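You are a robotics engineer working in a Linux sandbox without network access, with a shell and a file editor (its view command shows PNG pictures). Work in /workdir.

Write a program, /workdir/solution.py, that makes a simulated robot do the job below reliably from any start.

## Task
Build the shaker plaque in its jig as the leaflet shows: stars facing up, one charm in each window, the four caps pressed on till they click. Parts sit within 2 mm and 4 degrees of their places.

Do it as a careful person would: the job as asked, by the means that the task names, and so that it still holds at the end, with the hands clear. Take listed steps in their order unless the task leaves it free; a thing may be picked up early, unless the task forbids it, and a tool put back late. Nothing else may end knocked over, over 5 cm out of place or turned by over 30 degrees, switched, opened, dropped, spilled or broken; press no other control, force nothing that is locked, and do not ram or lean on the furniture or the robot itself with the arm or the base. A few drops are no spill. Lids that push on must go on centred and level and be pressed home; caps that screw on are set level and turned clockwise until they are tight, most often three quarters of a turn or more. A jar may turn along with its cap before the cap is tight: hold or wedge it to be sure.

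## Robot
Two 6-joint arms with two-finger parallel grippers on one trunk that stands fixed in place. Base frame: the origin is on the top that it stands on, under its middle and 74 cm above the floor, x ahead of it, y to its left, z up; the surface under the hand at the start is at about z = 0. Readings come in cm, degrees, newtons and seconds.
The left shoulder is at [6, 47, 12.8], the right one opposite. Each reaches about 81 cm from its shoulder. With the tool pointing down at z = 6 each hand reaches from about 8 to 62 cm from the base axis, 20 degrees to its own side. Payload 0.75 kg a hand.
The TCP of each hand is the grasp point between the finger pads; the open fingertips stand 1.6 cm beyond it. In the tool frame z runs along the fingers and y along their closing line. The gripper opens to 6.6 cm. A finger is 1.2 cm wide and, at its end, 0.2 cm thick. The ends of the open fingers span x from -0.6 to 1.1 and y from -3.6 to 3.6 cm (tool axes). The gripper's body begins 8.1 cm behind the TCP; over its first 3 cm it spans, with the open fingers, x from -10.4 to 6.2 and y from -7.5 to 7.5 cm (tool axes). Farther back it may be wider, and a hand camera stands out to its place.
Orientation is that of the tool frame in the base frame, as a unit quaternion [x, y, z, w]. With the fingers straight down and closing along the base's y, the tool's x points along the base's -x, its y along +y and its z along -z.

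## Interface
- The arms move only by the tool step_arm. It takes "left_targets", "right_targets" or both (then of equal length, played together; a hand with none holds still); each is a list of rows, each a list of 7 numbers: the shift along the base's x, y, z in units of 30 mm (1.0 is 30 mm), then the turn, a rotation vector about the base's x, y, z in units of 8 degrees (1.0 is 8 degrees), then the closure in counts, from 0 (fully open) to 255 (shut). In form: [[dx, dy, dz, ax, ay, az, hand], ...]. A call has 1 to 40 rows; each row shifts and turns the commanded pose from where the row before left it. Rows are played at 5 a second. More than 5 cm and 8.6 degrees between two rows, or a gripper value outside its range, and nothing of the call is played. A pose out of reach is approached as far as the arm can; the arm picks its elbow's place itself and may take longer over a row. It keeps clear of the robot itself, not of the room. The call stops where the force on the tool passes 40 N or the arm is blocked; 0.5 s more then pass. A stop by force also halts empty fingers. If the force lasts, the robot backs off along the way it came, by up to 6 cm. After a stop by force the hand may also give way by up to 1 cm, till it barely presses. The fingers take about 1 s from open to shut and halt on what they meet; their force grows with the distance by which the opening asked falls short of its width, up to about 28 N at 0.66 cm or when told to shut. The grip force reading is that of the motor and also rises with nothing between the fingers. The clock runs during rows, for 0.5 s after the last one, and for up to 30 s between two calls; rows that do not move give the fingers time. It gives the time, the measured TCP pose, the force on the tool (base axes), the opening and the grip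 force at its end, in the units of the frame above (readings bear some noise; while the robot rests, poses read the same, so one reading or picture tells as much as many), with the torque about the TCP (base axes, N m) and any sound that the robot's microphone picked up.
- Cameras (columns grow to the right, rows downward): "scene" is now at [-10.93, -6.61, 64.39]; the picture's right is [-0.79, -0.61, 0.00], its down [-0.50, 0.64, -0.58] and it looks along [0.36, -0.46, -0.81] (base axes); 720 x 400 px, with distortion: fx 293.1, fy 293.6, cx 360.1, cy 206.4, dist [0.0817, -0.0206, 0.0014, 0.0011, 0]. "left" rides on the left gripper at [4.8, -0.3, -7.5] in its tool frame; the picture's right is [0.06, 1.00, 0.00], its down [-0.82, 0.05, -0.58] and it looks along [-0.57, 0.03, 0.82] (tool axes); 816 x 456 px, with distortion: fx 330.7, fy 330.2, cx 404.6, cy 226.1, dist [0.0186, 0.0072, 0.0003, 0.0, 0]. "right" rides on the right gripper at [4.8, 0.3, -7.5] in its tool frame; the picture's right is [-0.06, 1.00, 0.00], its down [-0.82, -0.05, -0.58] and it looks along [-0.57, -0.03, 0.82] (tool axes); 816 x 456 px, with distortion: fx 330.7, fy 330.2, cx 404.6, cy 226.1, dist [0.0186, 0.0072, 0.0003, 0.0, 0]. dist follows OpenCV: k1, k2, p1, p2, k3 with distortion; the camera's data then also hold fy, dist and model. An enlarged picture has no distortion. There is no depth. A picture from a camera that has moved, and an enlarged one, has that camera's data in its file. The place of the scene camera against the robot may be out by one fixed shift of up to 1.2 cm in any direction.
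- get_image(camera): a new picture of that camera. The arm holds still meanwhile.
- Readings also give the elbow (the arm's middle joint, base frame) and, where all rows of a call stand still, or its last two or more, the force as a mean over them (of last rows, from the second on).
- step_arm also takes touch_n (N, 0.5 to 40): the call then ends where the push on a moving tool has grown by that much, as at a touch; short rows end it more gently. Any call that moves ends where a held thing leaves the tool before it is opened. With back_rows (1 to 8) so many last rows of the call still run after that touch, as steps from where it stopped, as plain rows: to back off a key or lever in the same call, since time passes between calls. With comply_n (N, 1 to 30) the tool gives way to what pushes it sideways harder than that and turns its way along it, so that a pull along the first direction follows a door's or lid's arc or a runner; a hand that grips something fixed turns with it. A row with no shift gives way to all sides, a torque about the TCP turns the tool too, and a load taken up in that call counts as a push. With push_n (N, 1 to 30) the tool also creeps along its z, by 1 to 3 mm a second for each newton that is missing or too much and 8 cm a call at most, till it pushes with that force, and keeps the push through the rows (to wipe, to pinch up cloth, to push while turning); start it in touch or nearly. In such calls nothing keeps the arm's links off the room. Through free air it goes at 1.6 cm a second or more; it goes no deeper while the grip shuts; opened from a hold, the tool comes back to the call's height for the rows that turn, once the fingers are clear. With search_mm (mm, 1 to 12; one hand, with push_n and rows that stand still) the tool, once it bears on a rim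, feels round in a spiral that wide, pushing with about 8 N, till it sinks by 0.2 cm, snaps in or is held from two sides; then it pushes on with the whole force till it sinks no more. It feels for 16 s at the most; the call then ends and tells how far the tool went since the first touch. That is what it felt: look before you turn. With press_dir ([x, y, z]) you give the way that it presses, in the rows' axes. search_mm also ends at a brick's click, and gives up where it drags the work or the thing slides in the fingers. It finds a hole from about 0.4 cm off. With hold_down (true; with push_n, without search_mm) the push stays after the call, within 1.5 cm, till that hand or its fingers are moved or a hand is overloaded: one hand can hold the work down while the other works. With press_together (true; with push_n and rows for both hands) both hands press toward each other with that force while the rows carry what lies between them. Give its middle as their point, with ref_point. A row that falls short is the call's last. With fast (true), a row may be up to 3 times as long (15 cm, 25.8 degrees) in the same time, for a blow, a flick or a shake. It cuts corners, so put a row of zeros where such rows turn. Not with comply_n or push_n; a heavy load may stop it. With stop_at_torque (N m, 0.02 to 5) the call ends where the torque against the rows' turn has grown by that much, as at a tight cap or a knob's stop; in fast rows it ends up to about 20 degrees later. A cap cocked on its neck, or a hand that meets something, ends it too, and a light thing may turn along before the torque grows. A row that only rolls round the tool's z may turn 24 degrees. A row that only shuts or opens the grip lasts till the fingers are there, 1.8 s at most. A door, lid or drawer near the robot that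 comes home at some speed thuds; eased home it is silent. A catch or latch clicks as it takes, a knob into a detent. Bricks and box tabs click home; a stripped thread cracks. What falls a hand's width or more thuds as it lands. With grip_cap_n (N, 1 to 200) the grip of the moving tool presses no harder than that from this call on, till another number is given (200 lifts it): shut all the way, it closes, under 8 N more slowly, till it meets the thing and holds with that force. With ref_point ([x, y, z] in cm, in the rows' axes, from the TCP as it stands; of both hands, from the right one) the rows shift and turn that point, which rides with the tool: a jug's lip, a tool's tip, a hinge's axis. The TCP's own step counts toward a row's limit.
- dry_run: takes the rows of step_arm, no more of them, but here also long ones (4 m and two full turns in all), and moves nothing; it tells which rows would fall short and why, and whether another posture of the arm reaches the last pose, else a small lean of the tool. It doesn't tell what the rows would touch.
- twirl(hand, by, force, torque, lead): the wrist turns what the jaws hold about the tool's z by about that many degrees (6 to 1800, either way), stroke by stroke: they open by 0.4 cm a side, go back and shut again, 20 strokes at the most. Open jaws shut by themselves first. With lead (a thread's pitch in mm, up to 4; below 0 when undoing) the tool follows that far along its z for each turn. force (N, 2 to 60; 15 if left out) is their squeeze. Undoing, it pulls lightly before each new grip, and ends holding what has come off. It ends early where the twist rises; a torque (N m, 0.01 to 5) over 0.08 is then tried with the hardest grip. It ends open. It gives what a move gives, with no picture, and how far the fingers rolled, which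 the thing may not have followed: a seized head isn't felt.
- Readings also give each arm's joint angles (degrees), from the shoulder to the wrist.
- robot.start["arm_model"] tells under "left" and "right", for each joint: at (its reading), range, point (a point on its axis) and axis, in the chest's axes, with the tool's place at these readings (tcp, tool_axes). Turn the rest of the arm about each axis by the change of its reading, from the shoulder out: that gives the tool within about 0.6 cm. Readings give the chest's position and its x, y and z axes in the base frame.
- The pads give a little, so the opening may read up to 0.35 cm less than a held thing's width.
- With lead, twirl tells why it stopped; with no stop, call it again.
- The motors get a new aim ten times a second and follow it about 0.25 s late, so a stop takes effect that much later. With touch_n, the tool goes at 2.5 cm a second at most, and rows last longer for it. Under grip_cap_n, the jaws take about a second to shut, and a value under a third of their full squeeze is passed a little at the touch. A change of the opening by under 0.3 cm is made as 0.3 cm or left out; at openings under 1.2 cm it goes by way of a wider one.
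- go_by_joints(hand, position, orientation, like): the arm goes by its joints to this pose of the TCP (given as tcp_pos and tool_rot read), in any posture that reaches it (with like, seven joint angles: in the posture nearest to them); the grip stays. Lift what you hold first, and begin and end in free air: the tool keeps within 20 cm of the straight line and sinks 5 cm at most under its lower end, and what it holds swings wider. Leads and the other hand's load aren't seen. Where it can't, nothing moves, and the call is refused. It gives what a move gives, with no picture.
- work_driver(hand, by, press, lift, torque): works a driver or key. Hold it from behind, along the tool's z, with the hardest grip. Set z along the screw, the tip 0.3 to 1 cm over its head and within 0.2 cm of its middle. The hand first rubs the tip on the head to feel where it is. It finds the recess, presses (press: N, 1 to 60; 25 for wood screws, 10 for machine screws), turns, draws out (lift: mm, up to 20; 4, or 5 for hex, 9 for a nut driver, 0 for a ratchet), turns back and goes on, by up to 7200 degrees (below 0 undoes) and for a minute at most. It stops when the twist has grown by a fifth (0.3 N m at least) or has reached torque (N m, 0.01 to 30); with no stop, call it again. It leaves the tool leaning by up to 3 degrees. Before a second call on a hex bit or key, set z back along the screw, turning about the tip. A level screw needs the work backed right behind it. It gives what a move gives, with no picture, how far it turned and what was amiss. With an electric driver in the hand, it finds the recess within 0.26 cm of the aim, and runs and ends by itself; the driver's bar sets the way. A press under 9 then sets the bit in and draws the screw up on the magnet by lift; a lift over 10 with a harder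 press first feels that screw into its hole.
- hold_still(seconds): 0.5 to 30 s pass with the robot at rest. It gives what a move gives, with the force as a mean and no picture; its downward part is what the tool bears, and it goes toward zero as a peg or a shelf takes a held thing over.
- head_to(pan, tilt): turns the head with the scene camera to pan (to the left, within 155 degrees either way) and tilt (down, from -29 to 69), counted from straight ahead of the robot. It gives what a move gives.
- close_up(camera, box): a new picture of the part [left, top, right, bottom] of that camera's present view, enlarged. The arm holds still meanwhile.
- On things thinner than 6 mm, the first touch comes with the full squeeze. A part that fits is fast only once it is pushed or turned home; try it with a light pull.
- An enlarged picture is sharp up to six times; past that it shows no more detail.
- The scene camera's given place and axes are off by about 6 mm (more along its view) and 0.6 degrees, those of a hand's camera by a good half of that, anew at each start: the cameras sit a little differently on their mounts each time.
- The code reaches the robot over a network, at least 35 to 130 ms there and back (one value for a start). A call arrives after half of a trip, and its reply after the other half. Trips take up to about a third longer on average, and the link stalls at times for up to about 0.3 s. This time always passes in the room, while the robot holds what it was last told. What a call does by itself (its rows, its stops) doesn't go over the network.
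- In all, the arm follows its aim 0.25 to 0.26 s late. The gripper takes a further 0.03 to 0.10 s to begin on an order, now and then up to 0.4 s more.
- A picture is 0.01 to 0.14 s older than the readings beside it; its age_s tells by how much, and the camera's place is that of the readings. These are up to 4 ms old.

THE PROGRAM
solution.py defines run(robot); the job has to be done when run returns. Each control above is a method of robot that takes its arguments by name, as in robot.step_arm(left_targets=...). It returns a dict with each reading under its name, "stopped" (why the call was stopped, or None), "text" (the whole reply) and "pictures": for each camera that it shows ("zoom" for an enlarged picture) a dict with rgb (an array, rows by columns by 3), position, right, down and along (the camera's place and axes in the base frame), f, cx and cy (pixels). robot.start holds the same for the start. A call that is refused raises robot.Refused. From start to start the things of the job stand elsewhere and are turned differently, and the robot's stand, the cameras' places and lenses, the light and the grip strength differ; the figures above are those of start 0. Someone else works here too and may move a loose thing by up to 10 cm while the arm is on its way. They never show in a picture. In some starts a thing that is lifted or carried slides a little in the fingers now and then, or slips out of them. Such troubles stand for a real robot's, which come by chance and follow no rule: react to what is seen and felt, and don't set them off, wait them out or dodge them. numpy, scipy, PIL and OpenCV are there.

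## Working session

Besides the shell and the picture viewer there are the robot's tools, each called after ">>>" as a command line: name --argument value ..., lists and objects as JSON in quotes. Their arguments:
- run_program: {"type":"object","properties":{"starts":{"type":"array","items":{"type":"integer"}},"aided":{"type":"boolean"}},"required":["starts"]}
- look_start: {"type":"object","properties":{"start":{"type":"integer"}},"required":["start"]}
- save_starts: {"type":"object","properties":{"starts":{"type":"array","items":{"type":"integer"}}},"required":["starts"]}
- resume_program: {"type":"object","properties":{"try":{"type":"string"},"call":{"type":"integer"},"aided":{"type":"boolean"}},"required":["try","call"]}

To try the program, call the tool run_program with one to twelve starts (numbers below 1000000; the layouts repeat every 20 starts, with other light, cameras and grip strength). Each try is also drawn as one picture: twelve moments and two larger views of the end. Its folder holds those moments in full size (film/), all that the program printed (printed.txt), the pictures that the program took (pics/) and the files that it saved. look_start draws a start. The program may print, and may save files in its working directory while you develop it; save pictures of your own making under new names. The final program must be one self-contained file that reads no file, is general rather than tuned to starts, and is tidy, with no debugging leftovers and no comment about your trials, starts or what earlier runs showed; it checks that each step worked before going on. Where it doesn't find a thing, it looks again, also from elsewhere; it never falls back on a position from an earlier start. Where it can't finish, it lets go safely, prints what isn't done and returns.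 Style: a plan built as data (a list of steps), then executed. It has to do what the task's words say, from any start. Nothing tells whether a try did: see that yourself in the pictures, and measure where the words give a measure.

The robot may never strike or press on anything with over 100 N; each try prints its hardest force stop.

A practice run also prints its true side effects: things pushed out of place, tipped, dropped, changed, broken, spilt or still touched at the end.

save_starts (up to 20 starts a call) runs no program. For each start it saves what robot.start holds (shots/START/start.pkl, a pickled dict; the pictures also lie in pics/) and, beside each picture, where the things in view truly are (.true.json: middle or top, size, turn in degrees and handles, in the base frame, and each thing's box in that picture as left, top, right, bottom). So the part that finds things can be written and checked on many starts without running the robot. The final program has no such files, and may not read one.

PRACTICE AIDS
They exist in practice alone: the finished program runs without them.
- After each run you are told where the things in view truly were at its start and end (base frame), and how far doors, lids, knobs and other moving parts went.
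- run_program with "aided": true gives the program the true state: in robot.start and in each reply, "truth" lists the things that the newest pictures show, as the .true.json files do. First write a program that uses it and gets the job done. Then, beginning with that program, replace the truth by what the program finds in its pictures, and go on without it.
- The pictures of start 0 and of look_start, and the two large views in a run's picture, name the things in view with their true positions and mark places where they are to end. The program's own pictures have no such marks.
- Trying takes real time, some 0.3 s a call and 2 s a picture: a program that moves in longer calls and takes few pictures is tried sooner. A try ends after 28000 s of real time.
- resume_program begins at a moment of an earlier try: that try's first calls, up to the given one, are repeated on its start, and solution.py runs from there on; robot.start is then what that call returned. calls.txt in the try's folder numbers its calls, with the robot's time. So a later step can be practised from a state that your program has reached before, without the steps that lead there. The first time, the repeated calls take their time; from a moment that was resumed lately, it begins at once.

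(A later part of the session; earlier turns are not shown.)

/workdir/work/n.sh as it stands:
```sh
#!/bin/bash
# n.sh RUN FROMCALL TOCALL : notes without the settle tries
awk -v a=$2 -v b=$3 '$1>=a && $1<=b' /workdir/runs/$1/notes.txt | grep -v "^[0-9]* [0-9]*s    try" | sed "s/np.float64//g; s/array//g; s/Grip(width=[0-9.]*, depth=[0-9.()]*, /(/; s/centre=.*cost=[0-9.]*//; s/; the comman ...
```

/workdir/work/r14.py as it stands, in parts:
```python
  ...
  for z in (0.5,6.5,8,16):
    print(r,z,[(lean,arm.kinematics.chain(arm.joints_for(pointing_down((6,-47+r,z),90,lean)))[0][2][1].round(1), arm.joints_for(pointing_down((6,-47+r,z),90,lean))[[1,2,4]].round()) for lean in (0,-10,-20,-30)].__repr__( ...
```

```bash
cd /workdir && a=$(grep "INJECTED" runs/022_start1018/notes.txt | tail -1 | cut -d' ' -f1); work/n.sh 022_start1018 $((a-22)) 600 150 | head -90
```

```text
392 670s grip 60.00 0.00 1.44 cost 4.45 clash 0
395 673s measure cap 0.94 [0.97] 2 [32.89 -8.61 0.07] 0.25 0.02
396 673s grip 60.00 0.00 1.44 cost 5.00 clash 0
399 675s measure cap 0.89 [1.] 2 [32.89 -8.61 0.07] 0.09 0.02
404 688s at grip [-0.08 -0.2 -0.2 -0.28 0.33 0.21] [-2.6 -1.6 3.7]
405 690s shut 1.33 25.60 [-0.09 -0.16 -0.2 -0.18 0.38 -0.05]
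410 695s in hand cap [0.94] [-0.01 -0. 0.02 -0.12 -0.05 0. ] 1.33
412 695s seated [0.88] [-0.07 0.1 -0.06 -0.01 -0.01 -0.16]
412 695s post [1.] [ 0.04 -0.06 -0. 0. 0. 0. ]
414 702s INJECTED cap [ 29.13 -15.66 5.91] 0.00
414 702s SETBACK injected slip
417 707s ===== 11 cap_post 1 t 706.60
418 707s grip 56.66 0.00 1.44 cost 3.06 clash 0
421 709s measure cap 0.16 [0.8] 6 [ 30.2 -18.42 3.1 ] -3.21 78.14
421 709s truth (([ 26.3, -16.4, 4.7]), {'tilt': 0})
422 709s grip -3.30 10.00 1.70 cost 213.89 clash 0
425 716s measure cap 0.17 [0.89] 127 [ 30.58 -15.11 0.72] -2.28 83.46
425 716s truth (([ 26.3, -16.4, 4.7]), {'tilt': 0})
425 716s SETBACK the cap has moved
428 725s ===== 11 cap_post 1 t 725.10
429 725s grip 54.70 0.00 1.44 cost 2.32 clash 3.13
432 729s measure cap 0.19 [0.85] 121 [ 30.59 -15.25 1.43] -2.42 81.00
432 729s truth (([ 26.3, -16.4, 4.7]), {'tilt': 0})
433 729s grip -3.27 0.00 1.70 cost 637.27 clash 0.38
436 738s measure cap 0.25 [0.85] 87 [ 29.03 -13.79 5.53] -179.49 139.65
436 738s truth (([ 26.3, -16.4, 4.7]), {'tilt': 0})
436 738s SETBACK the cap has moved
439 747s ===== 11 cap_post 1 t 746.90
440 747s grip 58.30 0.00 1.44 cost 3.03 clash 0
443 750s measure cap 0.19 [0.77] 139 [ 30.07 -14.72 4.83] -1.82 82.36
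443 750s truth (([ 26.3, -16.4, 4.7]), {'tilt': 0})
444 750s grip 88.15 10.00 1.70 cost 220.99 clash 0
447 758s measure cap 0.09 [0.86] 101 [ 29.19 -14.53 3.89] -3.41 82.56
447 758s truth (([ 26.3, -16.4, 4.7]), {'tilt': 0})
451 773s at grip [ 0.08 -0. -0.02 0.18 -0.15 0.06] [-1.4 -0.7 3.8]
452 775s shut 0.00 23.50 [-0.13 -0.03 -0.19 -0.45 0.23 0.27]
452 775s SETBACK the fingers did not take hold of the cap
455 781s ===== 11 cap_post 1 t 781.30
456 781s grip 42.24 0.00 1.44 cost 12.24 clash 0.66
459 785s measure cap 0.11 [0.81] 143 [ 30.69 -15.33 2.18] -2.17 74.86
459 785s truth (([ 26.4, -16.4, 4.7]), {'tilt': 0})
460 785s grip -3.27 10.00 1.70 cost 215.34 clash 0
463 793s measure cap 0.16 [0.89] 107 [ 30.36 -14.61 4.85] 2.81 89.73
463 793s truth (([ 26.4, -16.4, 4.7]), {'tilt': 0})
463 793s SETBACK the cap has moved
466 802s ===== 11 cap_post 1 t 802.20
467 802s grip 48.80 0.00 1.44 cost 4.26 clash 0
470 806s measure cap 0.07 [0.8] 138 [ 29.97 -17.42 4.62] -1.78 80.68
470 806s truth (([ 26.4, -16.4, 4.7]), {'tilt': 0})
471 806s grip -3.24 10.00 1.70 cost 230.30 clash 0
474 814s measure cap 0.15 [0.89] 47 [ 30. -17.42 4.53] -104.17 81.51
474 814s truth (([ 26.4, -16.4, 4.7]), {'tilt': 0})
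478 830s at grip [-0.06 -0.04 0.06 0.14 0.03 0.14] [-0.8 -1.8 0.7]
479 833s shut 0.00 26.20 [-0.04 -0.09 -0.12 0.01 0.04 0.04]
479 833s SETBACK the fingers did not take hold of the cap
482 839s ===== 11 cap_post 1 t 838.60
483 839s grip 45.84 0.00 1.44 cost 5.12 clash 0.02
486 842s measure cap 0.12 [0.82] 158 [ 30.54 -19.52 0.69] -0.89 80.02
486 842s truth (([ 26.4, -16.4, 4.7]), {'tilt': 0})
487 842s grip -3.22 0.00 1.70 cost 1359.56 clash 1.12
490 852s measure cap 0.06 [0.86] 80 [ 29.16 -16.5 4.55] -2.19 85.82
490 852s truth (([ 26.4, -16.4, 4.7]), {'tilt': 0})
490 852s SETBACK the cap has moved
493 861s ===== 11 cap_post 1 t 860.70
494 861s grip 56.48 0.00 1.44 cost 3.69 clash 0
497 864s measure cap 0.16 [0.76] 19 [ 30.37 -19.37 2.11] -2.44 78.26
497 864s truth (([ 26.4, -16.4, 4.7]), {'tilt': 0})
498 864s grip -3.31 10.00 1.70 cost 213.44 clash 0
501 874s measure cap 0.18 [0.86] 86 [ 30.05 -17.14 4.7 ] 0.70 83.84
501 874s truth (([ 26.4, -16.4, 4.7]), {'tilt': 0})
501 874s SETBACK the cap has moved
504 883s ===== 11 cap_post 1 t 883.20
505 883s grip 56.89 0.00 1.44 cost 5.72 clash 0
508 887s measure cap 0.15 [0.82] 159 [ 30.19 -16.01 3.84] -2.75 82.13
508 887s truth (([ 26.4, -16.4, 4.7]), {'tilt': 0})
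509 887s grip 41.77 0.00 1.70 cost 852.91 clash 0.38
512 894s measure cap 0.16 [0.95] 5 [ 30.22 -15.94 3.78] -93.28 76.67
512 894s truth (([ 26.4, -16.4, 4.7]), {'tilt': 0})
518 915s at grip [-0.02 -0.12 0.1 0.04 0.04 -0.14] [-0.9 -0.1 3.2]
519 918s shut 0.00 26.20 [-0.37 0.26 0.1 0.11 0.19 0.22]
519 918s SETBACK the fingers did not take hold of the cap
```

```bash
cd /workdir && a=$(grep "INJECTED" runs/022_start1007/notes.txt | tail -1 | cut -d' ' -f1); work/n.sh 022_start1007 $((a-18)) $((a+130)) 150 | head -90
```

```text
694 1140s measure cap 0.88 [1.] 2 [40.12 -3.04 0.06] 0.47 0.04
699 1152s at grip [-0.06 0.01 0.01 -0.11 -0.09 0.11] [-1.5 -1.8 0.6]
700 1155s shut 1.36 25.00 [-0.03 -0.2 -0.21 -0.35 0.19 -0.03]
705 1162s in hand cap [0.98] [-0.03 -0.02 -0.01 -0.08 0.04 0. ] 1.36
707 1162s seated [0.89] [ 0.04 -0.2 -0.11 0.02 -0.03 0.21]
707 1162s post [0.98] [-0.08 0.06 0. -0. -0. -0. ]
711 1175s INJECTED cap [ 30.52 -32.08 4.97] 1.29
711 1175s SETBACK injected slip
713 1176s set down [21. -5.25 0.1 ] 45.00 0.00 0.30
717 1190s SETBACK in recover something is in the way of the hand
719 1192s set down [21. -5.25 0.1 ] 45.00 0.00 0.30
724 1208s SETBACK in recover something is in the way of the hand
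726 1209s set down [21. -5.25 0.1 ] 45.00 0.00 0.30
730 1221s SETBACK in recover something is in the way of the hand
730 1221s ===== 13 cap_post 3 t 1221.30
737 1229s spot cap [(0.5, [39.4, 8.2], 0), (0.45, [40.9, 9.5], 0), (0.42, [29.5, 4.1], 0), (0.35, [30.4, 3.6], 0)]
738 1229s grip 60.00 20.00 1.44 cost 81.14 clash 0
741 1237s measure cap 0.48 [0.78] 21 [42.03 11.99 1.18] 49.00 133.97
741 1237s truth (([37.4, 8. , 7.3]), {'tilt': 19})
742 1237s grip 82.49 42.00 1.70 cost 766.44 clash 0
745 1242s measure cap 0.71 [0.86] 9 [42.94 15.02 0.85] 4.82 100.97
745 1242s truth (([41.1, 12.2, 2.4]), {'tilt': 41})
745 1242s SETBACK the cap has moved
747 1245s set down [21. -5.25 0.1 ] 75.00 0.00 0.30
751 1260s SETBACK in recover something is in the way of the hand
753 1261s set down [21. -5.25 0.1 ] 75.00 0.00 0.30
758 1277s SETBACK in recover something is in the way of the hand
760 1278s set down [21. -5.25 0.1 ] 75.00 0.00 0.30
764 1291s SETBACK in recover something is in the way of the hand
764 1291s ===== 13 cap_post 3 t 1290.60
765 1291s grip 52.34 42.00 1.44 cost 174.88 clash 0
768 1297s measure cap 0.58 [0.57] 30 [45.78 19.13 1.12] 58.51 88.55
768 1297s truth (([38.9, 13.1, 7. ]), {'tilt': 41})
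770 1302s spot cap [(0.5, [39.1, 7.5], 0), (0.49, [35.6, 2.9], 0), (0.49, [40.8, 8.4], 0)]
771 1302s grip 60.00 30.00 1.44 cost 122.12 clash 0
774 1305s measure cap 0.48 [0.73] 23 [43.34 11.92 1.42] -0.41 175.08
774 1305s truth (([38. , 7.1, 6.3]), {'tilt': 29})
775 1305s grip 56.80 42.00 1.70 cost 864.98 clash 0
778 1310s measure cap 0.68 [0.9] 4 [45.06 13.21 1.06] 112.56 136.34
778 1310s truth (([41.9, 12.6, 2.6]), {'tilt': 41})
778 1310s SETBACK the cap has moved
780 1312s set down [21. -5.25 0.1 ] 60.00 0.00 0.30
784 1327s SETBACK in recover something is in the way of the hand
786 1328s set down [21. -5.25 0.1 ] 60.00 0.00 0.30
790 1341s SETBACK in recover something is in the way of the hand
792 1342s set down [21. -5.25 0.1 ] 60.00 0.00 0.30
797 1358s SETBACK in recover something is in the way of the hand
797 1358s ===== 13 cap_post 3 t 1358.00
798 1358s grip 59.31 42.00 1.44 cost 170.30 clash 0
801 1364s measure cap 0.58 [0.63] 26 [47.51 16.62 1.8 ] -114.24 143.19
801 1364s truth (([41.4, 10.9, 6.8]), {'tilt': 41})
801 1364s SETBACK the cap is out of reach
803 1368s set down [21. -5.25 0.1 ] 60.00 0.00 0.30
807 1382s SETBACK in recover something is in the way of the hand
809 1383s set down [21. -5.25 0.1 ] 60.00 0.00 0.30
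813 1396s SETBACK in recover something is in the way of the hand
815 1397s set down [21. -5.25 0.1 ] 60.00 0.00 0.30
819 1409s SETBACK in recover something is in the way of the hand
819 1409s ===== 13 cap_post 3 t 1409.30
821 1416s spot cap [(0.65, [40.8, 8.2], 0), (0.51, [40.2, 7.4], 0), (0.48, [37.4, 1.4], 0)]
822 1416s grip 60.00 30.00 1.44 cost 122.18 clash 0
825 1420s measure cap 0.48 [0.77] 13 [43. 11.84 1.11] 112.57 137.81
825 1420s truth (([38. , 6.9, 6.2]), {'tilt': 29})
826 1420s grip 91.52 42.00 1.70 cost 927.59 clash 0
829 1426s measure cap 0.68 [0.83] 32 [43.72 14.97 0.72] 33.03 95.17
829 1426s truth (([42.5, 12.2, 2.2]), {'tilt': 41})
829 1426s SETBACK the cap has moved
831 1428s set down [21. -5.25 0.1 ] 90.00 0.00 0.30
835 1443s SETBACK in recover something is in the way of the hand
837 1444s set down [21. -5.25 0.1 ] 90.00 0.00 0.30
841 1457s SETBACK in recover something is in the way of the hand
```

```bash
cd /workdir && grep -n "SETBACK\|INJECTED" runs/022_start1012/notes.txt | cut -c1-130; grep -n "SETBACK\|INJECTED" runs/022_start1006/notes.txt | cut -c1-130;  grep -n "SETBACK\|INJECTED" runs/022_start25/notes.txt | cut -c1-130
```

```text
41:51 98s SETBACK the arm stopped: stopped in row 8 (right hand): the held thing left the tool; the commanded pose is now the meas
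77:111 184s SETBACK the fingers did not take hold of the star charm
201:319 506s INJECTED cap [ 31.33 -17.63   6.7 ] 0.00
202:319 506s SETBACK injected slip
265:425 694s INJECTED cap [ 33.76 -17.33   4.17] 0.35
266:425 694s SETBACK injected slip
295:476 789s SETBACK something is in the way of the hand
313:509 845s SETBACK something is in the way of the hand
332:543 905s SETBACK something is in the way of the hand
392:647 1089s INJECTED cap [ 30.91 -31.37   5.57] 0.00
393:647 1089s SETBACK injected slip
401:658 1104s SETBACK the cap is not where it should be
409:669 1117s SETBACK the cap has moved
426:694 1159s SETBACK the arm stopped: stopped in row 16 (right hand): the held thing left the tool; the commanded pose is now the
467:768 1274s INJECTED cap [ 39.5  -18.04   6.54] 0.00
468:768 1274s SETBACK injected slip
476:779 1288s SETBACK the cap has moved
176:281 448s INJECTED cap [ 26.74 -16.85   7.25] 0.00
177:281 448s SETBACK injected slip
233:380 615s INJECTED cap [ 28.47 -17.52   7.59] 0.00
234:380 615s SETBACK injected slip
273:440 712s SETBACK the cap has moved
318:508 841s SETBACK the cap did not go over the post
366:595 990s INJECTED cap [ 29.45 -30.94   5.33] 0.00
367:595 990s SETBACK injected slip
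260:401 646s SETBACK the cap did not stay on the post
```

```bash
cd /workdir && echo 1012; work/n.sh 022_start1012 95 135 150; echo ...; work/n.sh 022_start1012 425 480 150; awk '$1>=470 && $1<=476' runs/022_start1012/notes.txt | grep try | cut -c1-120; echo ...;  work/n.sh 022_start1012 647 700 150
```

```text
1012
98 163s measure spacer frame 0.17 [0.98] 2 [ 32.51 -23.88 2.27] 90.53 0.04
98 163s laid [-0.03 0.07 -0.08 -0.03 0.14 0.37]
98 163s tint 0.008569956
98 163s ===== 5 put_in star charm t 163.20
99 163s grip 60.00 0.00 2.25 cost 16.16 clash 0
102 168s measure star charm 0.92 [0.99] 2 [18.39 2.74 0.11] 31.84 0.03
103 168s grip 67.84 0.00 2.25 cost 8.17 clash 0
106 171s measure star charm 0.90 [0.97] 2 [18.35 2.74 0.08] 31.81 0.09
110 182s at grip [-0.09 -0.07 -0.05 -0.14 -0.09 -0.07] [-0.9 -1.9 0.1]
111 184s shut 0.00 21.70 [-0.06 -0.03 -0.08 -0.02 -0.28 0.21]
111 184s SETBACK the fingers did not take hold of the star charm
114 190s ===== 5 put_in star charm t 189.80
115 190s grip 103.81 0.00 2.25 cost 27.77 clash 0
118 193s measure star charm 0.18 [0.27] 4 [14.4 3.31 0.77] 14.96 24.87
118 193s truth (([14. , 4.3, 0.5]), {'tilt': 0})
120 196s spot star charm [(0.75, [13.6, 3.0], 24)]
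121 196s grip 96.00 0.00 2.25 cost 14.68 clash 0
124 199s measure star charm 0.95 [0.98] 2 [13.29 3.51 0.1 ] 31.87 0.09
125 199s grip 67.87 0.00 2.25 cost 13.91 clash 0
128 203s measure star charm 0.91 [0.97] 2 [13.3 3.53 0.1 ] 31.91 0.08
133 216s at grip [ 0.06 -0.05 0.04 0.05 -0.14 0.23] [-0.9 -3.3 0.9]
134 218s shut 2.19 31.70 [ 0.04 -0.09 -0.13 -0.17 -0.01 0.23]
...
425 694s INJECTED cap [ 33.76 -17.33 4.17] 0.35
425 694s SETBACK injected slip
428 699s ===== 11 cap_post 1 t 699.20
429 699s grip 45.40 0.00 1.44 cost 1.51 clash 0
432 701s measure cap 0.75 [0.99] 11 [ 33.13 -20.94 5.02] -13.88 89.81
432 701s truth (([ 33.8, -19.6, 4.9]), {'tilt': 87})
433 701s grip 76.00 20.00 1.70 cost 243.03 clash 0
436 708s measure cap 0.69 [0.77] 1 [ 33.16 -20.98 5.03] -13.93 89.73
436 708s truth (([ 33.8, -19.6, 4.9]), {'tilt': 87})
441 723s at grip [ 0. -0.01 -0.11 -0.07 0.01 0. ] [ 0. -0.7 1.1]
442 726s shut 1.32 31.80 [ 0.03 -0.07 -0.02 -0.41 -0.27 0.06]
444 728s set down [ 19.5 -16. 0.61] 75.00 48.00 21.40
455 755s grip 60.00 0.00 1.44 cost 6.46 clash 0
458 760s measure cap 0.87 [0.97] 2 [ 19.24 -16.22 0.03] 0.18 0.06
459 760s grip 60.00 0.00 1.44 cost 6.72 clash 0
462 762s measure cap 0.86 [0.98] 2 [ 19.23 -16.21 0.02] 0.24 0.06
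466 773s at grip [ 0.01 -0.06 -0.01 -0.22 0.12 -0.09] [ 0.5 -0.4 0.4]
467 775s shut 1.35 30.50 [-0.01 -0.1 -0.05 -0.22 0.12 -0.08]
472 781s in hand cap [0.96] [-0.01 -0.02 0.01 -0.1 -0.12 0. ] 1.35
474 781s seated [0.51] [-0.14 0.02 0.11 -0. 0.02 -0.06]
474 781s post [0.77] [-0.04 0.03 0. -0. -0. 0. ]
476 789s SETBACK something is in the way of the hand
478 790s set down [ 19.5 -16. 0.2] 60.00 0.00 0.27
475 785s    try [-0.   -0.04 -0.05 -0.22 -0.04 -0.08] 0.03
476 789s    try [ 0.15 -0.01  0.31  0.21 -0.3  -0.15] 0.13
...
647 1089s INJECTED cap [ 30.91 -31.37 5.57] 0.00
647 1089s SETBACK injected slip
650 1094s ===== 12 cap_post 2 t 1094.50
651 1094s grip 30.93 0.00 1.44 cost 1.19 clash 0.55
654 1098s measure cap 0.14 [0.66] 59 [ 28.46 -33.21 2.04] 1.77 84.57
654 1098s truth (([ 31. , -37.9, 0.7]), {'tilt': 180})
655 1098s grip 0.06 10.00 1.70 cost 356.86 clash 0.01
658 1104s measure cap 0.07 [0.] 1 [ 28.46 -33.21 2.04] 59.50 84.57
658 1104s truth (([ 31. , -37.9, 0.7]), {'tilt': 180})
658 1104s SETBACK the cap is not where it should be
661 1108s ===== 12 cap_post 2 t 1108.40
662 1108s grip 29.50 0.00 1.44 cost 2.05 clash 0
665 1111s measure cap 0.05 [0.63] 29 [ 30.36 -33.97 1.31] 0.26 85.98
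665 1111s truth (([ 31. , -37.9, 0.7]), {'tilt': 180})
666 1111s grip 75.26 0.00 1.70 cost 928.06 clash 0.55
669 1117s measure cap 0.06 [0.72] 34 [ 30.53 -32.7 5.86] -53.52 139.50
669 1117s truth (([ 31. , -37.9, 0.7]), {'tilt': 180})
669 1117s SETBACK the cap has moved
672 1123s ===== 12 cap_post 2 t 1123.20
673 1123s grip 30.55 0.00 1.44 cost 0.30 clash 0
675 1126s truth (([ 31. , -37.9, 0.7]), {'tilt': 180})
677 1129s spot cap [(0.73, [45.4, -4.5], 0), (0.72, [30.8, -38.4], 0), (0.61, [46.0, -3.6], 0)]
678 1129s grip 15.00 0.00 1.44 cost 4.23 clash 0
681 1132s measure cap 0.89 [1.] 2 [ 30.69 -38.63 0.28] -0.22 0.06
681 1132s truth (([ 31. , -37.9, 0.7]), {'tilt': 180})
682 1132s grip 25.29 30.00 1.70 cost 738.53 clash 0
685 1136s measure cap 0.76 [1.] 1 [ 30.71 -38.62 1.33] -0.69 179.83
685 1136s truth (([ 31. , -37.9, 0.7]), {'tilt': 180})
689 1149s at grip [-0.05 0.02 0.04 -0.1 0.02 -0.09] [-0.9 -0.2 1.6]
690 1151s shut 1.32 31.60 [ 0.02 -0.17 -0.01 -0.34 -0.06 -0.15]
692 1153s set down [ 19.5 -16. 0.7] 30.00 48.00 101.81
694 1159s STOPPED stopped in row 16 (right hand): the held thing left the tool
694 1159s SETBACK the arm stopped: stopped in row 16 (right hand): the held thing left the tool
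697 1164s ===== 12 cap_post 2 t 1164.50
698 1164s grip 72.59 0.00 1.44 cost 5.07 clash 0
700 1170s truth (([ 23.6, -21.3, 0.7]), {'tilt': 0})
```

```bash
cd /workdir && echo 1006; work/n.sh 022_start1006 455 530 150; echo 25; work/n.sh 022_start25 365 440 150
```

```text
1006
457 740s at grip [ 0.03 0.03 0.09 0.17 -0.19 0.33] [-1. 0.7 1.9]
458 742s shut 1.33 32.60 [ 0.01 0.01 0.02 0.1 -0.1 0.33]
463 750s in hand cap [0.97] [-0.02 -0.02 0.04 -0.13 0.52 -0. ] 1.33
465 750s seated [0.86] [-0.01 0.14 -0.1 -0. -0.06 0.23]
465 750s post [0.92] [ 0.05 -0.09 -0. 0. 0. -0. ]
475 778s in hand cap [0.92] [-0. 0. -0.01 0.19 -0.01 0. ] 1.33
476 781s entered 0.47 [0.07 0.1 0.12 0.27 0.18 0.1 ] [-2.6 -2.8 12. ] (([ 26.4, -30.1, 5.4]), {'tilt': 0})
481 786s in hand cap [0.92] [ 0.01 0. 0.02 -0.66 0.26 0. ] 1.33
483 786s seated [0.88] [-0.03 0.15 -0.07 0.01 -0.07 0.19]
483 786s post [0.92] [ 0.05 -0.06 -0. 0. 0. 0. ]
489 801s in hand cap [0.98] [-0.01 -0.01 -0.01 0.12 -0.08 0. ] 1.33
490 804s entered 0.46 [ 0.06 0.06 0.11 0.09 -0.1 -0.23] [-1.9 -1.5 13.9] (([ 26.5, -30.1, 5.4]), {'tilt': 0})
495 809s in hand cap [0.92] [ 0.01 -0.01 0.03 -0.49 0.23 0. ] 1.33
497 809s seated [0.87] [-0.03 0.15 -0.09 0.01 -0.08 0.21]
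497 809s post [0.88] [ 0.05 -0.06 -0. 0. 0. 0. ]
506 834s in hand cap [0.98] [-0.01 0. -0.01 0.11 -0.11 0. ] 1.33
507 837s entered 0.49 [ 0.06 0.05 0.14 -0.01 -0.34 -0. ] [-2.7 -1.8 14.7] (([ 26.5, -30.1, 5.4]), {'tilt': 1})
508 841s SETBACK the cap did not go over the post
510 842s set down [ 14.75 -14. 0.23] 75.00 0.00 1.32
520 867s ===== 12 cap_post 2 t 867.20
521 867s grip 75.00 0.00 1.44 cost 0.11 clash 0
524 869s measure cap 0.89 [0.95] 2 [ 14.73 -14.02 -0. ] 0.43 0.08
525 869s grip 75.00 0.00 1.44 cost 0.13 clash 0
528 871s measure cap 0.84 [0.98] 2 [ 14.74 -14.04 -0.01] 0.27 0.04
25
365 580s measure cap 0.90 [0.99] 2 [ 33.9 -10.7 0.06] -0.02 0.06
370 593s at grip [ 0.12 0.11 0.03 0.09 -0.14 -0.3 ] [-0.1 1.1 0.7]
371 596s shut 1.34 33.00 [ 0.09 0.07 -0.13 0.04 -0.04 -0.3 ]
376 600s in hand cap [0.99] [-0. 0.01 -0.02 -0. 0.03 -0. ] 1.34
378 600s seated [0.91] [ 0.06 -0.1 -0.06 -0.01 -0.05 0.43]
378 600s post [0.98] [-0.05 -0.03 -0. 0. -0. -0. ]
389 632s in hand cap [0.92] [-0. -0. -0.01 -0.03 -0.07 -0. ] 1.34
391 636s entered -0.03 [-0.01 -0.11 -0.37 -0.61 0.2 -0.14] [ 0.6 -1.6 1.7] (([ 29.4, -16.4, 4.9]), {'tilt': 1})
393 636s in hand cap [0.96] [-0. -0. 0.01 -0.04 -0.02 0. ] 1.34
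394 637s press 5 [ 29.78 -16.06 4.25] [0.8 0.7 5.6] 1
395 638s SOUND snap
395 638s press 10 [ 29.8 -16.07 4.14] [ 1.9 2.4 11.6] 2
401 646s measure cap 0.71 [0.85] 5 [ 29.69 -16.14 5.18] -112.62 139.91
401 646s truth (([ 29.5, -16.4, 4.7]), {'tilt': 0})
401 646s SETBACK the cap did not stay on the post
403 652s ===== 11 cap_post 1 t 651.90
404 652s grip 46.41 0.00 1.44 cost 6.10 clash 0
407 654s measure cap 0.65 [1.] 127 [ 29.99 -15.89 3.75] -1.01 13.29
407 654s truth (([ 29.5, -16.4, 4.7]), {'tilt': 0})
407 654s cap 1 (([ 29.5, -16.4, 4.7]), {'tilt': 0})
407 654s ===== 12 cap_post 2 t 653.90
408 654s grip 75.00 0.00 1.44 cost 1.54 clash 0
411 660s measure cap 0.90 [0.98] 2 [ 13.7 -15.84 0.06] -0.07 0.06
412 660s grip 75.00 0.00 1.44 cost 1.16 clash 0
415 662s measure cap 0.85 [1.] 2 [ 13.69 -15.85 0.04] 0.23 0.04
420 675s at grip [-0. 0. 0.03 0.25 -0.05 0.04] [-0.5 0.4 0.5]
421 677s shut 1.34 33.20 [ 0. -0.12 -0.08 -0.07 -0.01 -0.13]
426 683s in hand cap [0.99] [-0.02 -0.01 0.04 0.02 0.33 -0. ] 1.34
428 683s seated [0.9] [ 0.08 -0.07 -0.05 0. -0.03 0.41]
428 683s post [0.96] [-0.01 0. 0. 0. -0. -0. ]
432 691s in hand cap [1.] [-0. 0. -0. -0.03 0.02 -0. ] 1.34
433 694s entered 0.44 [ 0.05 0.07 0.09 0.33 -0.23 0.14] [-1. -2.4 12.7] (([ 26.4, -30.1, 5.4]), {'tilt': 1})
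438 699s in hand cap [1.] [-0. -0. 0. -0.07 0.04 0. ] 1.34
440 699s seated [0.91] [ 0.08 -0.08 -0.06 0.01 -0.06 0.34]
440 699s post [0.98] [ 0.07 -0.04 -0. 0. 0. 0. ]
```

```bash
cd /workdir && work/n.sh 022_start1012 500 620 130 | grep -v "grip\|shut\|measure cap 0.[89]"; awk '$1>=503 && $1<=590' runs/022_start1012/notes.txt | grep try | cut -c1-90 | tail -32; cat work/q2.py; sed -n 1,60p work/r7.py
```

```text
505 838s in hand cap [0.98] [-0.01 0. -0.01 -0.09 -0.28 0. ] 1.35
507 838s seated [0.45] [-0.15 0.01 0.08 -0. 0.01 -0.04]
507 838s post [0.57] [ 0.02 0.03 -0. -0. 0. -0. ]
509 845s SETBACK something is in the way of the hand
511 846s set down [ 19.5 -16. 0.18] 60.00 0.00 0.42
520 870s ===== 11 cap_post 1 t 870.00
539 897s in hand cap [0.98] [-0.01 0. 0.01 -0.09 -0.18 0. ] 1.35
541 897s seated [0.44] [-0.17 0.03 0.08 -0. 0.01 -0.05]
541 897s post [0.38] [-0.04 -0.04 0. 0. -0. 0. ]
543 905s SETBACK something is in the way of the hand
545 906s set down [ 19.5 -16. 0.21] 60.00 0.00 0.23
555 932s ===== 11 cap_post 1 t 931.50
573 955s in hand cap [0.96] [-0.01 -0.01 -0. -0.15 -0.04 0. ] 1.35
575 955s seated [0.53] [-0.2 0.06 0.14 0. 0.02 -0.01]
575 955s post [0.76] [-0.04 0.01 0. -0. -0. 0. ]
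585 983s in hand cap [0.84] [ 0. 0. -0. 0.16 0.01 0. ] 1.35
586 986s entered 0.31 [ 0.04 -0.02 -0.04 0.09 -0.28 -0.06] [-2.3 -2.6 6.7] (([ 34.6, -16.1, 5.4]), {'tilt': 0})
591 992s in hand cap [0.93] [ 0. -0. 0. -0.17 -0. 0. ] 1.35
593 992s seated [0.84] [-0.02 -0.01 -0.01 -0.01 0.01 -0.46]
593 992s post [0.8] [ 0.03 -0.07 -0. 0. 0. 0. ]
601 1014s in hand cap [0.93] [-0. -0.01 -0. 0.15 -0.02 0. ] 1.35
603 1018s entered -0.02 [-0.05 -0.09 -0.37 0.05 0.23 0.09] [ 0.1 -0.1 0.7] (([ 34.4, -16.4, 4.9]), {'tilt': 0})
605 1018s in hand cap [0.99] [-0. 0.01 0.02 -0.01 0.04 -0. ] 1.35
606 1019s press 5 [ 33.92 -17.24 4.34] [-0.7 -0.3 7.2] 1
607 1020s press 10 [ 33.92 -17.24 4.32] [ 0.2 0.2 12.4] 1
613 1028s measure cap 0.72 [0.89] 2 [ 33.95 -17.18 4.25] 0.84 0.08
619 1046s press 8 [ 33.9 -17.13 5.44] [-0.9 -0.5 10.5] 1
620 1048s SOUND snap
620 1048s press 14 [ 33.91 -17.11 5.34] [ 0.3 1.2 16.5] 2
508 842s    try [ 0.03 -0.06 -0.08 -0.66 -0.05  0.04] 0.06
509 845s    try [ 0.19 -0.    0.43  0.33 -0.37 -0.13] 0.15
514 856s    try [ 0.01  0.09  0.14  0.49  0.19 -0.18] 0.04
515 860s    try [-0.09 -0.02 -0.08  0.1  -0.25 -0.1 ] 0.08
530 880s    try [-0.02 -0.03 -0.1  -0.21 -0.06 -0.06] 0.01
531 883s    try [ 0.14  0.1   0.09  0.27 -0.14 -0.12] 0.15
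532 887s    try [ 0.04 -0.05  0.05  0.19 -0.03  0.29] 0.08
542 901s    try [-0.06 -0.09 -0.01 -0.28 -0.13  0.06] 0.11
543 905s    try [ 0.22 -0.08  0.45  0.07 -0.29  0.22] 0.21
548 916s    try [0.12 0.02 0.03 0.38 0.13 0.03] 0.11
549 919s    try [-0.06  0.07 -0.01 -0.19 -0.04 -0.14] 0.09
565 941s    try [ 0.05  0.01  0.08 -0.17 -0.19  0.26] 0.04
566 945s    try [ 0.09  0.01  0.    0.3   0.02 -0.12] 0.09
576 959s    try [ 0.04  0.04 -0.07 -0.09  0.01 -0.11] 0.07
577 962s    try [-0.04 -0.15 -0.21 -0.19 -0.15 -0.07] 0.12
578 966s    try [-0.04  0.09  0.14  0.12  0.15 -0.13] 0.09
579 970s    try [-0.06  0.04  0.   -0.01 -0.05  0.15] 0.07
580 973s    try [ 0.01 -0.07 -0.02 -0.06 -0.2   0.17] 0.07
581 976s    try [ 0.02  0.11 -0.    0.18  0.06 -0.01] 0.12
582 980s    try [-0.09  0.   -0.09 -0.04  0.21  0.15] 0.08
583 983s    try [ 0.05  0.02  0.13  0.07 -0.41 -0.1 ] 0.03
from r7 import *
ims=[]
for run,calls in (('019_start1004',(374,378,385,389,400)),('019_start1007',(590,594,601,605,616)),('019_start1012',(469,473,480,486,490))):
    L=read_log(run); job=getjob(run,10); arm=job.arm
    for i in calls: ims.append(cv2.resize(overlay(view_at(L,arm,i),[],masks=False)[:,130:686],(278,228),interpolation=cv2.INTER_AREA))
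save('a.png',sheet(ims,5))
from r3 import *
def view_at(L,arm,i):
    j=i
    while L[j][0]!='step_arm': j-=1
    arm.read(L[j][2]); P=unpack(L[i][2])['pictures']
    return arm.view(P['zoom' if 'zoom' in P else 'right'])
if __name__=='__main__':
    ims=[]
    for run,calls in (('016_start104',(227,)),('016_start108',(194,201)),('016_start101',())):
        L=read_log(run); job=getjob(run,7); arm=job.arm
        for i in calls:
            ims.append(overlay(view_at(L,arm,i),[]))
    L=read_log('016_start104'); job=getjob('016_start104',7); ims.append(overlay(view_at(L,job.arm,221),[]))
    save('a.png',sheet(ims,2))
```

```bash
cd /workdir && for r in runs/01[3-9]_* runs/022_*; do grep -h "entered" $r/notes.txt | grep tilt | sed "s/np.float64//g; s/array//g; s/  */ /g" | awk -v r=$(basename $r) '{print r, $0}' ; done > work/entered.txt; wc -l work/entered.txt; awk '$5>0.2' work/entered.txt | cut -c1-150
```

```text
86 work/entered.txt
015_start101 429 671s entered 0.33 [ 0.04 0.19 -0.02 0.31 -0.19 0.35] [-2.2 1. 11.6] (([ 29.5, -29.9, 5.3]), {'tilt': 11})
015_start101 466 734s entered 0.32 [ 0.02 0.06 -0.03 0.04 0.01 0.09] [-0.6 -0.2 13.1] (([ 29.6, -30. , 5.4]), {'tilt': 4})
015_start101 503 797s entered 0.25 [ 0.05 0.15 -0.1 0.2 -0.22 0.02] [-0.5 0.7 11.5] (([ 29.6, -29.9, 5.3]), {'tilt': 7})
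015_start101 540 859s entered 0.36 [ 0.08 0.08 0.01 0.21 -0.29 0.3 ] [-2. -1.5 12.7] (([ 29.6, -30. , 5.4]), {'tilt': 2})
015_start101 582 939s entered 0.27 [ 0.04 0.16 -0.08 0.16 -0.22 0.31] [-2.1 0. 13.8] (([ 29.5, -30. , 5.3]), {'tilt': 8})
016_start117 409 667s entered 0.40 [ 0.06 0.12 0.05 0.14 -0.28 0.07] [-0.9 -2.2 6.2] (([ 34.6, -16.2, 5.4]), {'tilt': 0})
016_start117 513 841s entered 0.38 [ 0.26 0.07 0.03 -0.12 0.28 -0.23] [-1.8 -1. 9.2] (([ 34.8, -30.1, 5.4]), {'tilt': 4})
016_start117 533 884s entered 0.41 [ 0.17 0.11 0.06 0.12 0.15 -0.06] [-4.1 -1.7 8. ] (([ 34.7, -30. , 5.4]), {'tilt': 4})
016_start117 563 955s entered 0.42 [ 0.09 0.02 0.07 0.28 0.23 -0.16] [-2.6 -1.1 8.6] (([ 34.7, -30.1, 5.4]), {'tilt': 2})
018_start1005 494 831s entered 0.64 [ 0.1 0.07 0.29 0.24 -0.33 0.05] [-2.3 -3. 13.1] (([ 29.6, -16.4, 5.4]), {'tilt': 180})
018_start1005 509 858s entered 0.65 [ 0.09 0.13 0.3 0.54 -0.43 0.15] [-2. -2. 13.4] (([ 29.5, -16.3, 5.4]), {'tilt': 179})
018_start1005 523 882s entered 0.67 [ 0.16 0.12 0.32 0.4 -0.25 -0.18] [-2.7 -4.5 14.5] (([ 29.5, -16.2, 5.4]), {'tilt': 179})
018_start1005 565 961s entered 0.68 [ 0.04 0.1 0.33 0.33 0.32 -0.34] [-3. -3.3 13.4] (([ 29.6, -16.3, 5.4]), {'tilt': 179})
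018_start1005 580 988s entered 0.65 [ 0.08 0.06 0.3 0.42 -0.22 -0.35] [-1.2 -2.9 12.2] (([ 29.6, -16.2, 5.4]), {'tilt': 179})
018_start1005 596 1019s entered 0.64 [ 0.1 0.11 0.29 0.22 -0.17 0.07] [-3. -2.6 11.5] (([ 29.6, -16.2, 5.4]), {'tilt': 180})
018_start1005 645 1118s entered 0.59 [ 0.09 0.08 0.24 0.34 -0.07 -0.1 ] [-2.1 -3.6 11. ] (([ 29.6, -16.2, 5.4]), {'tilt': 179})
018_start1005 668 1173s entered 0.65 [ 0.06 0.09 0.3 0.49 -0.17 -0.26] [-1.5 -3.2 10.7] (([ 29.6, -16.2, 5.4]), {'tilt': 179})
018_start1005 689 1220s entered 0.67 [ 0.05 0.1 0.32 0.14 -0.16 0.15] [-2.1 -2.8 14.6] (([ 29.6, -16.2, 5.4]), {'tilt': 180})
018_start22 419 655s entered 0.46 [ 0.04 0.1 0.11 -0.03 -0.18 0.06] [-3.2 -1.9 12.9] (([ 26.4, -30. , 5.4]), {'tilt': 1})
018_start22 482 757s entered 0.46 [ 0.11 0.08 0.11 -0.02 -0.36 0. ] [-2.7 -2.2 11.4] (([ 29.5, -30. , 5.4]), {'tilt': 1})
018_start31 382 641s entered 0.38 [-0.02 0.04 0.03 0.15 0.23 -0.11] [-2.6 -1.9 13.6] (([ 26.1, -30.1, 5.4]), {'tilt': 0})
022_start1006 476 781s entered 0.47 [0.07 0.1 0.12 0.27 0.18 0.1 ] [-2.6 -2.8 12. ] (([ 26.4, -30.1, 5.4]), {'tilt': 0})
022_start1006 490 804s entered 0.46 [ 0.06 0.06 0.11 0.09 -0.1 -0.23] [-1.9 -1.5 13.9] (([ 26.5, -30.1, 5.4]), {'tilt': 0})
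022_start1006 507 837s entered 0.49 [ 0.06 0.05 0.14 -0.01 -0.34 -0. ] [-2.7 -1.8 14.7] (([ 26.5, -30.1, 5.4]), {'tilt': 1})
022_start1007 636 1051s entered 0.40 [ 0.14 0.1 0.05 0.09 -0.1 -0.04] [-2.1 -1.1 12.8] (([ 26.5, -30.1, 5.4]), {'tilt': 2})
022_start1007 650 1073s entered 0.35 [ 0.07 0.12 -0. -0.01 0.26 -0.04] [-1.2 -0.4 11.5] (([ 26.5, -30. , 5.4]), {'tilt': 6})
022_start1012 586 986s entered 0.31 [ 0.04 -0.02 -0.04 0.09 -0.28 -0.06] [-2.3 -2.6 6.7] (([ 34.6, -16.1, 5.4]), {'tilt': 0})
022_start1018 358 618s entered 0.42 [ 0.09 0.09 0.07 0.19 -0.23 0.05] [-1.4 -0.4 9.8] (([ 26.4, -16.1, 5.4]), {'tilt': 0})
022_start25 433 694s entered 0.44 [ 0.05 0.07 0.09 0.33 -0.23 0.14] [-1. -2.4 12.7] (([ 26.4, -30.1, 5.4]), {'tilt': 1})
```

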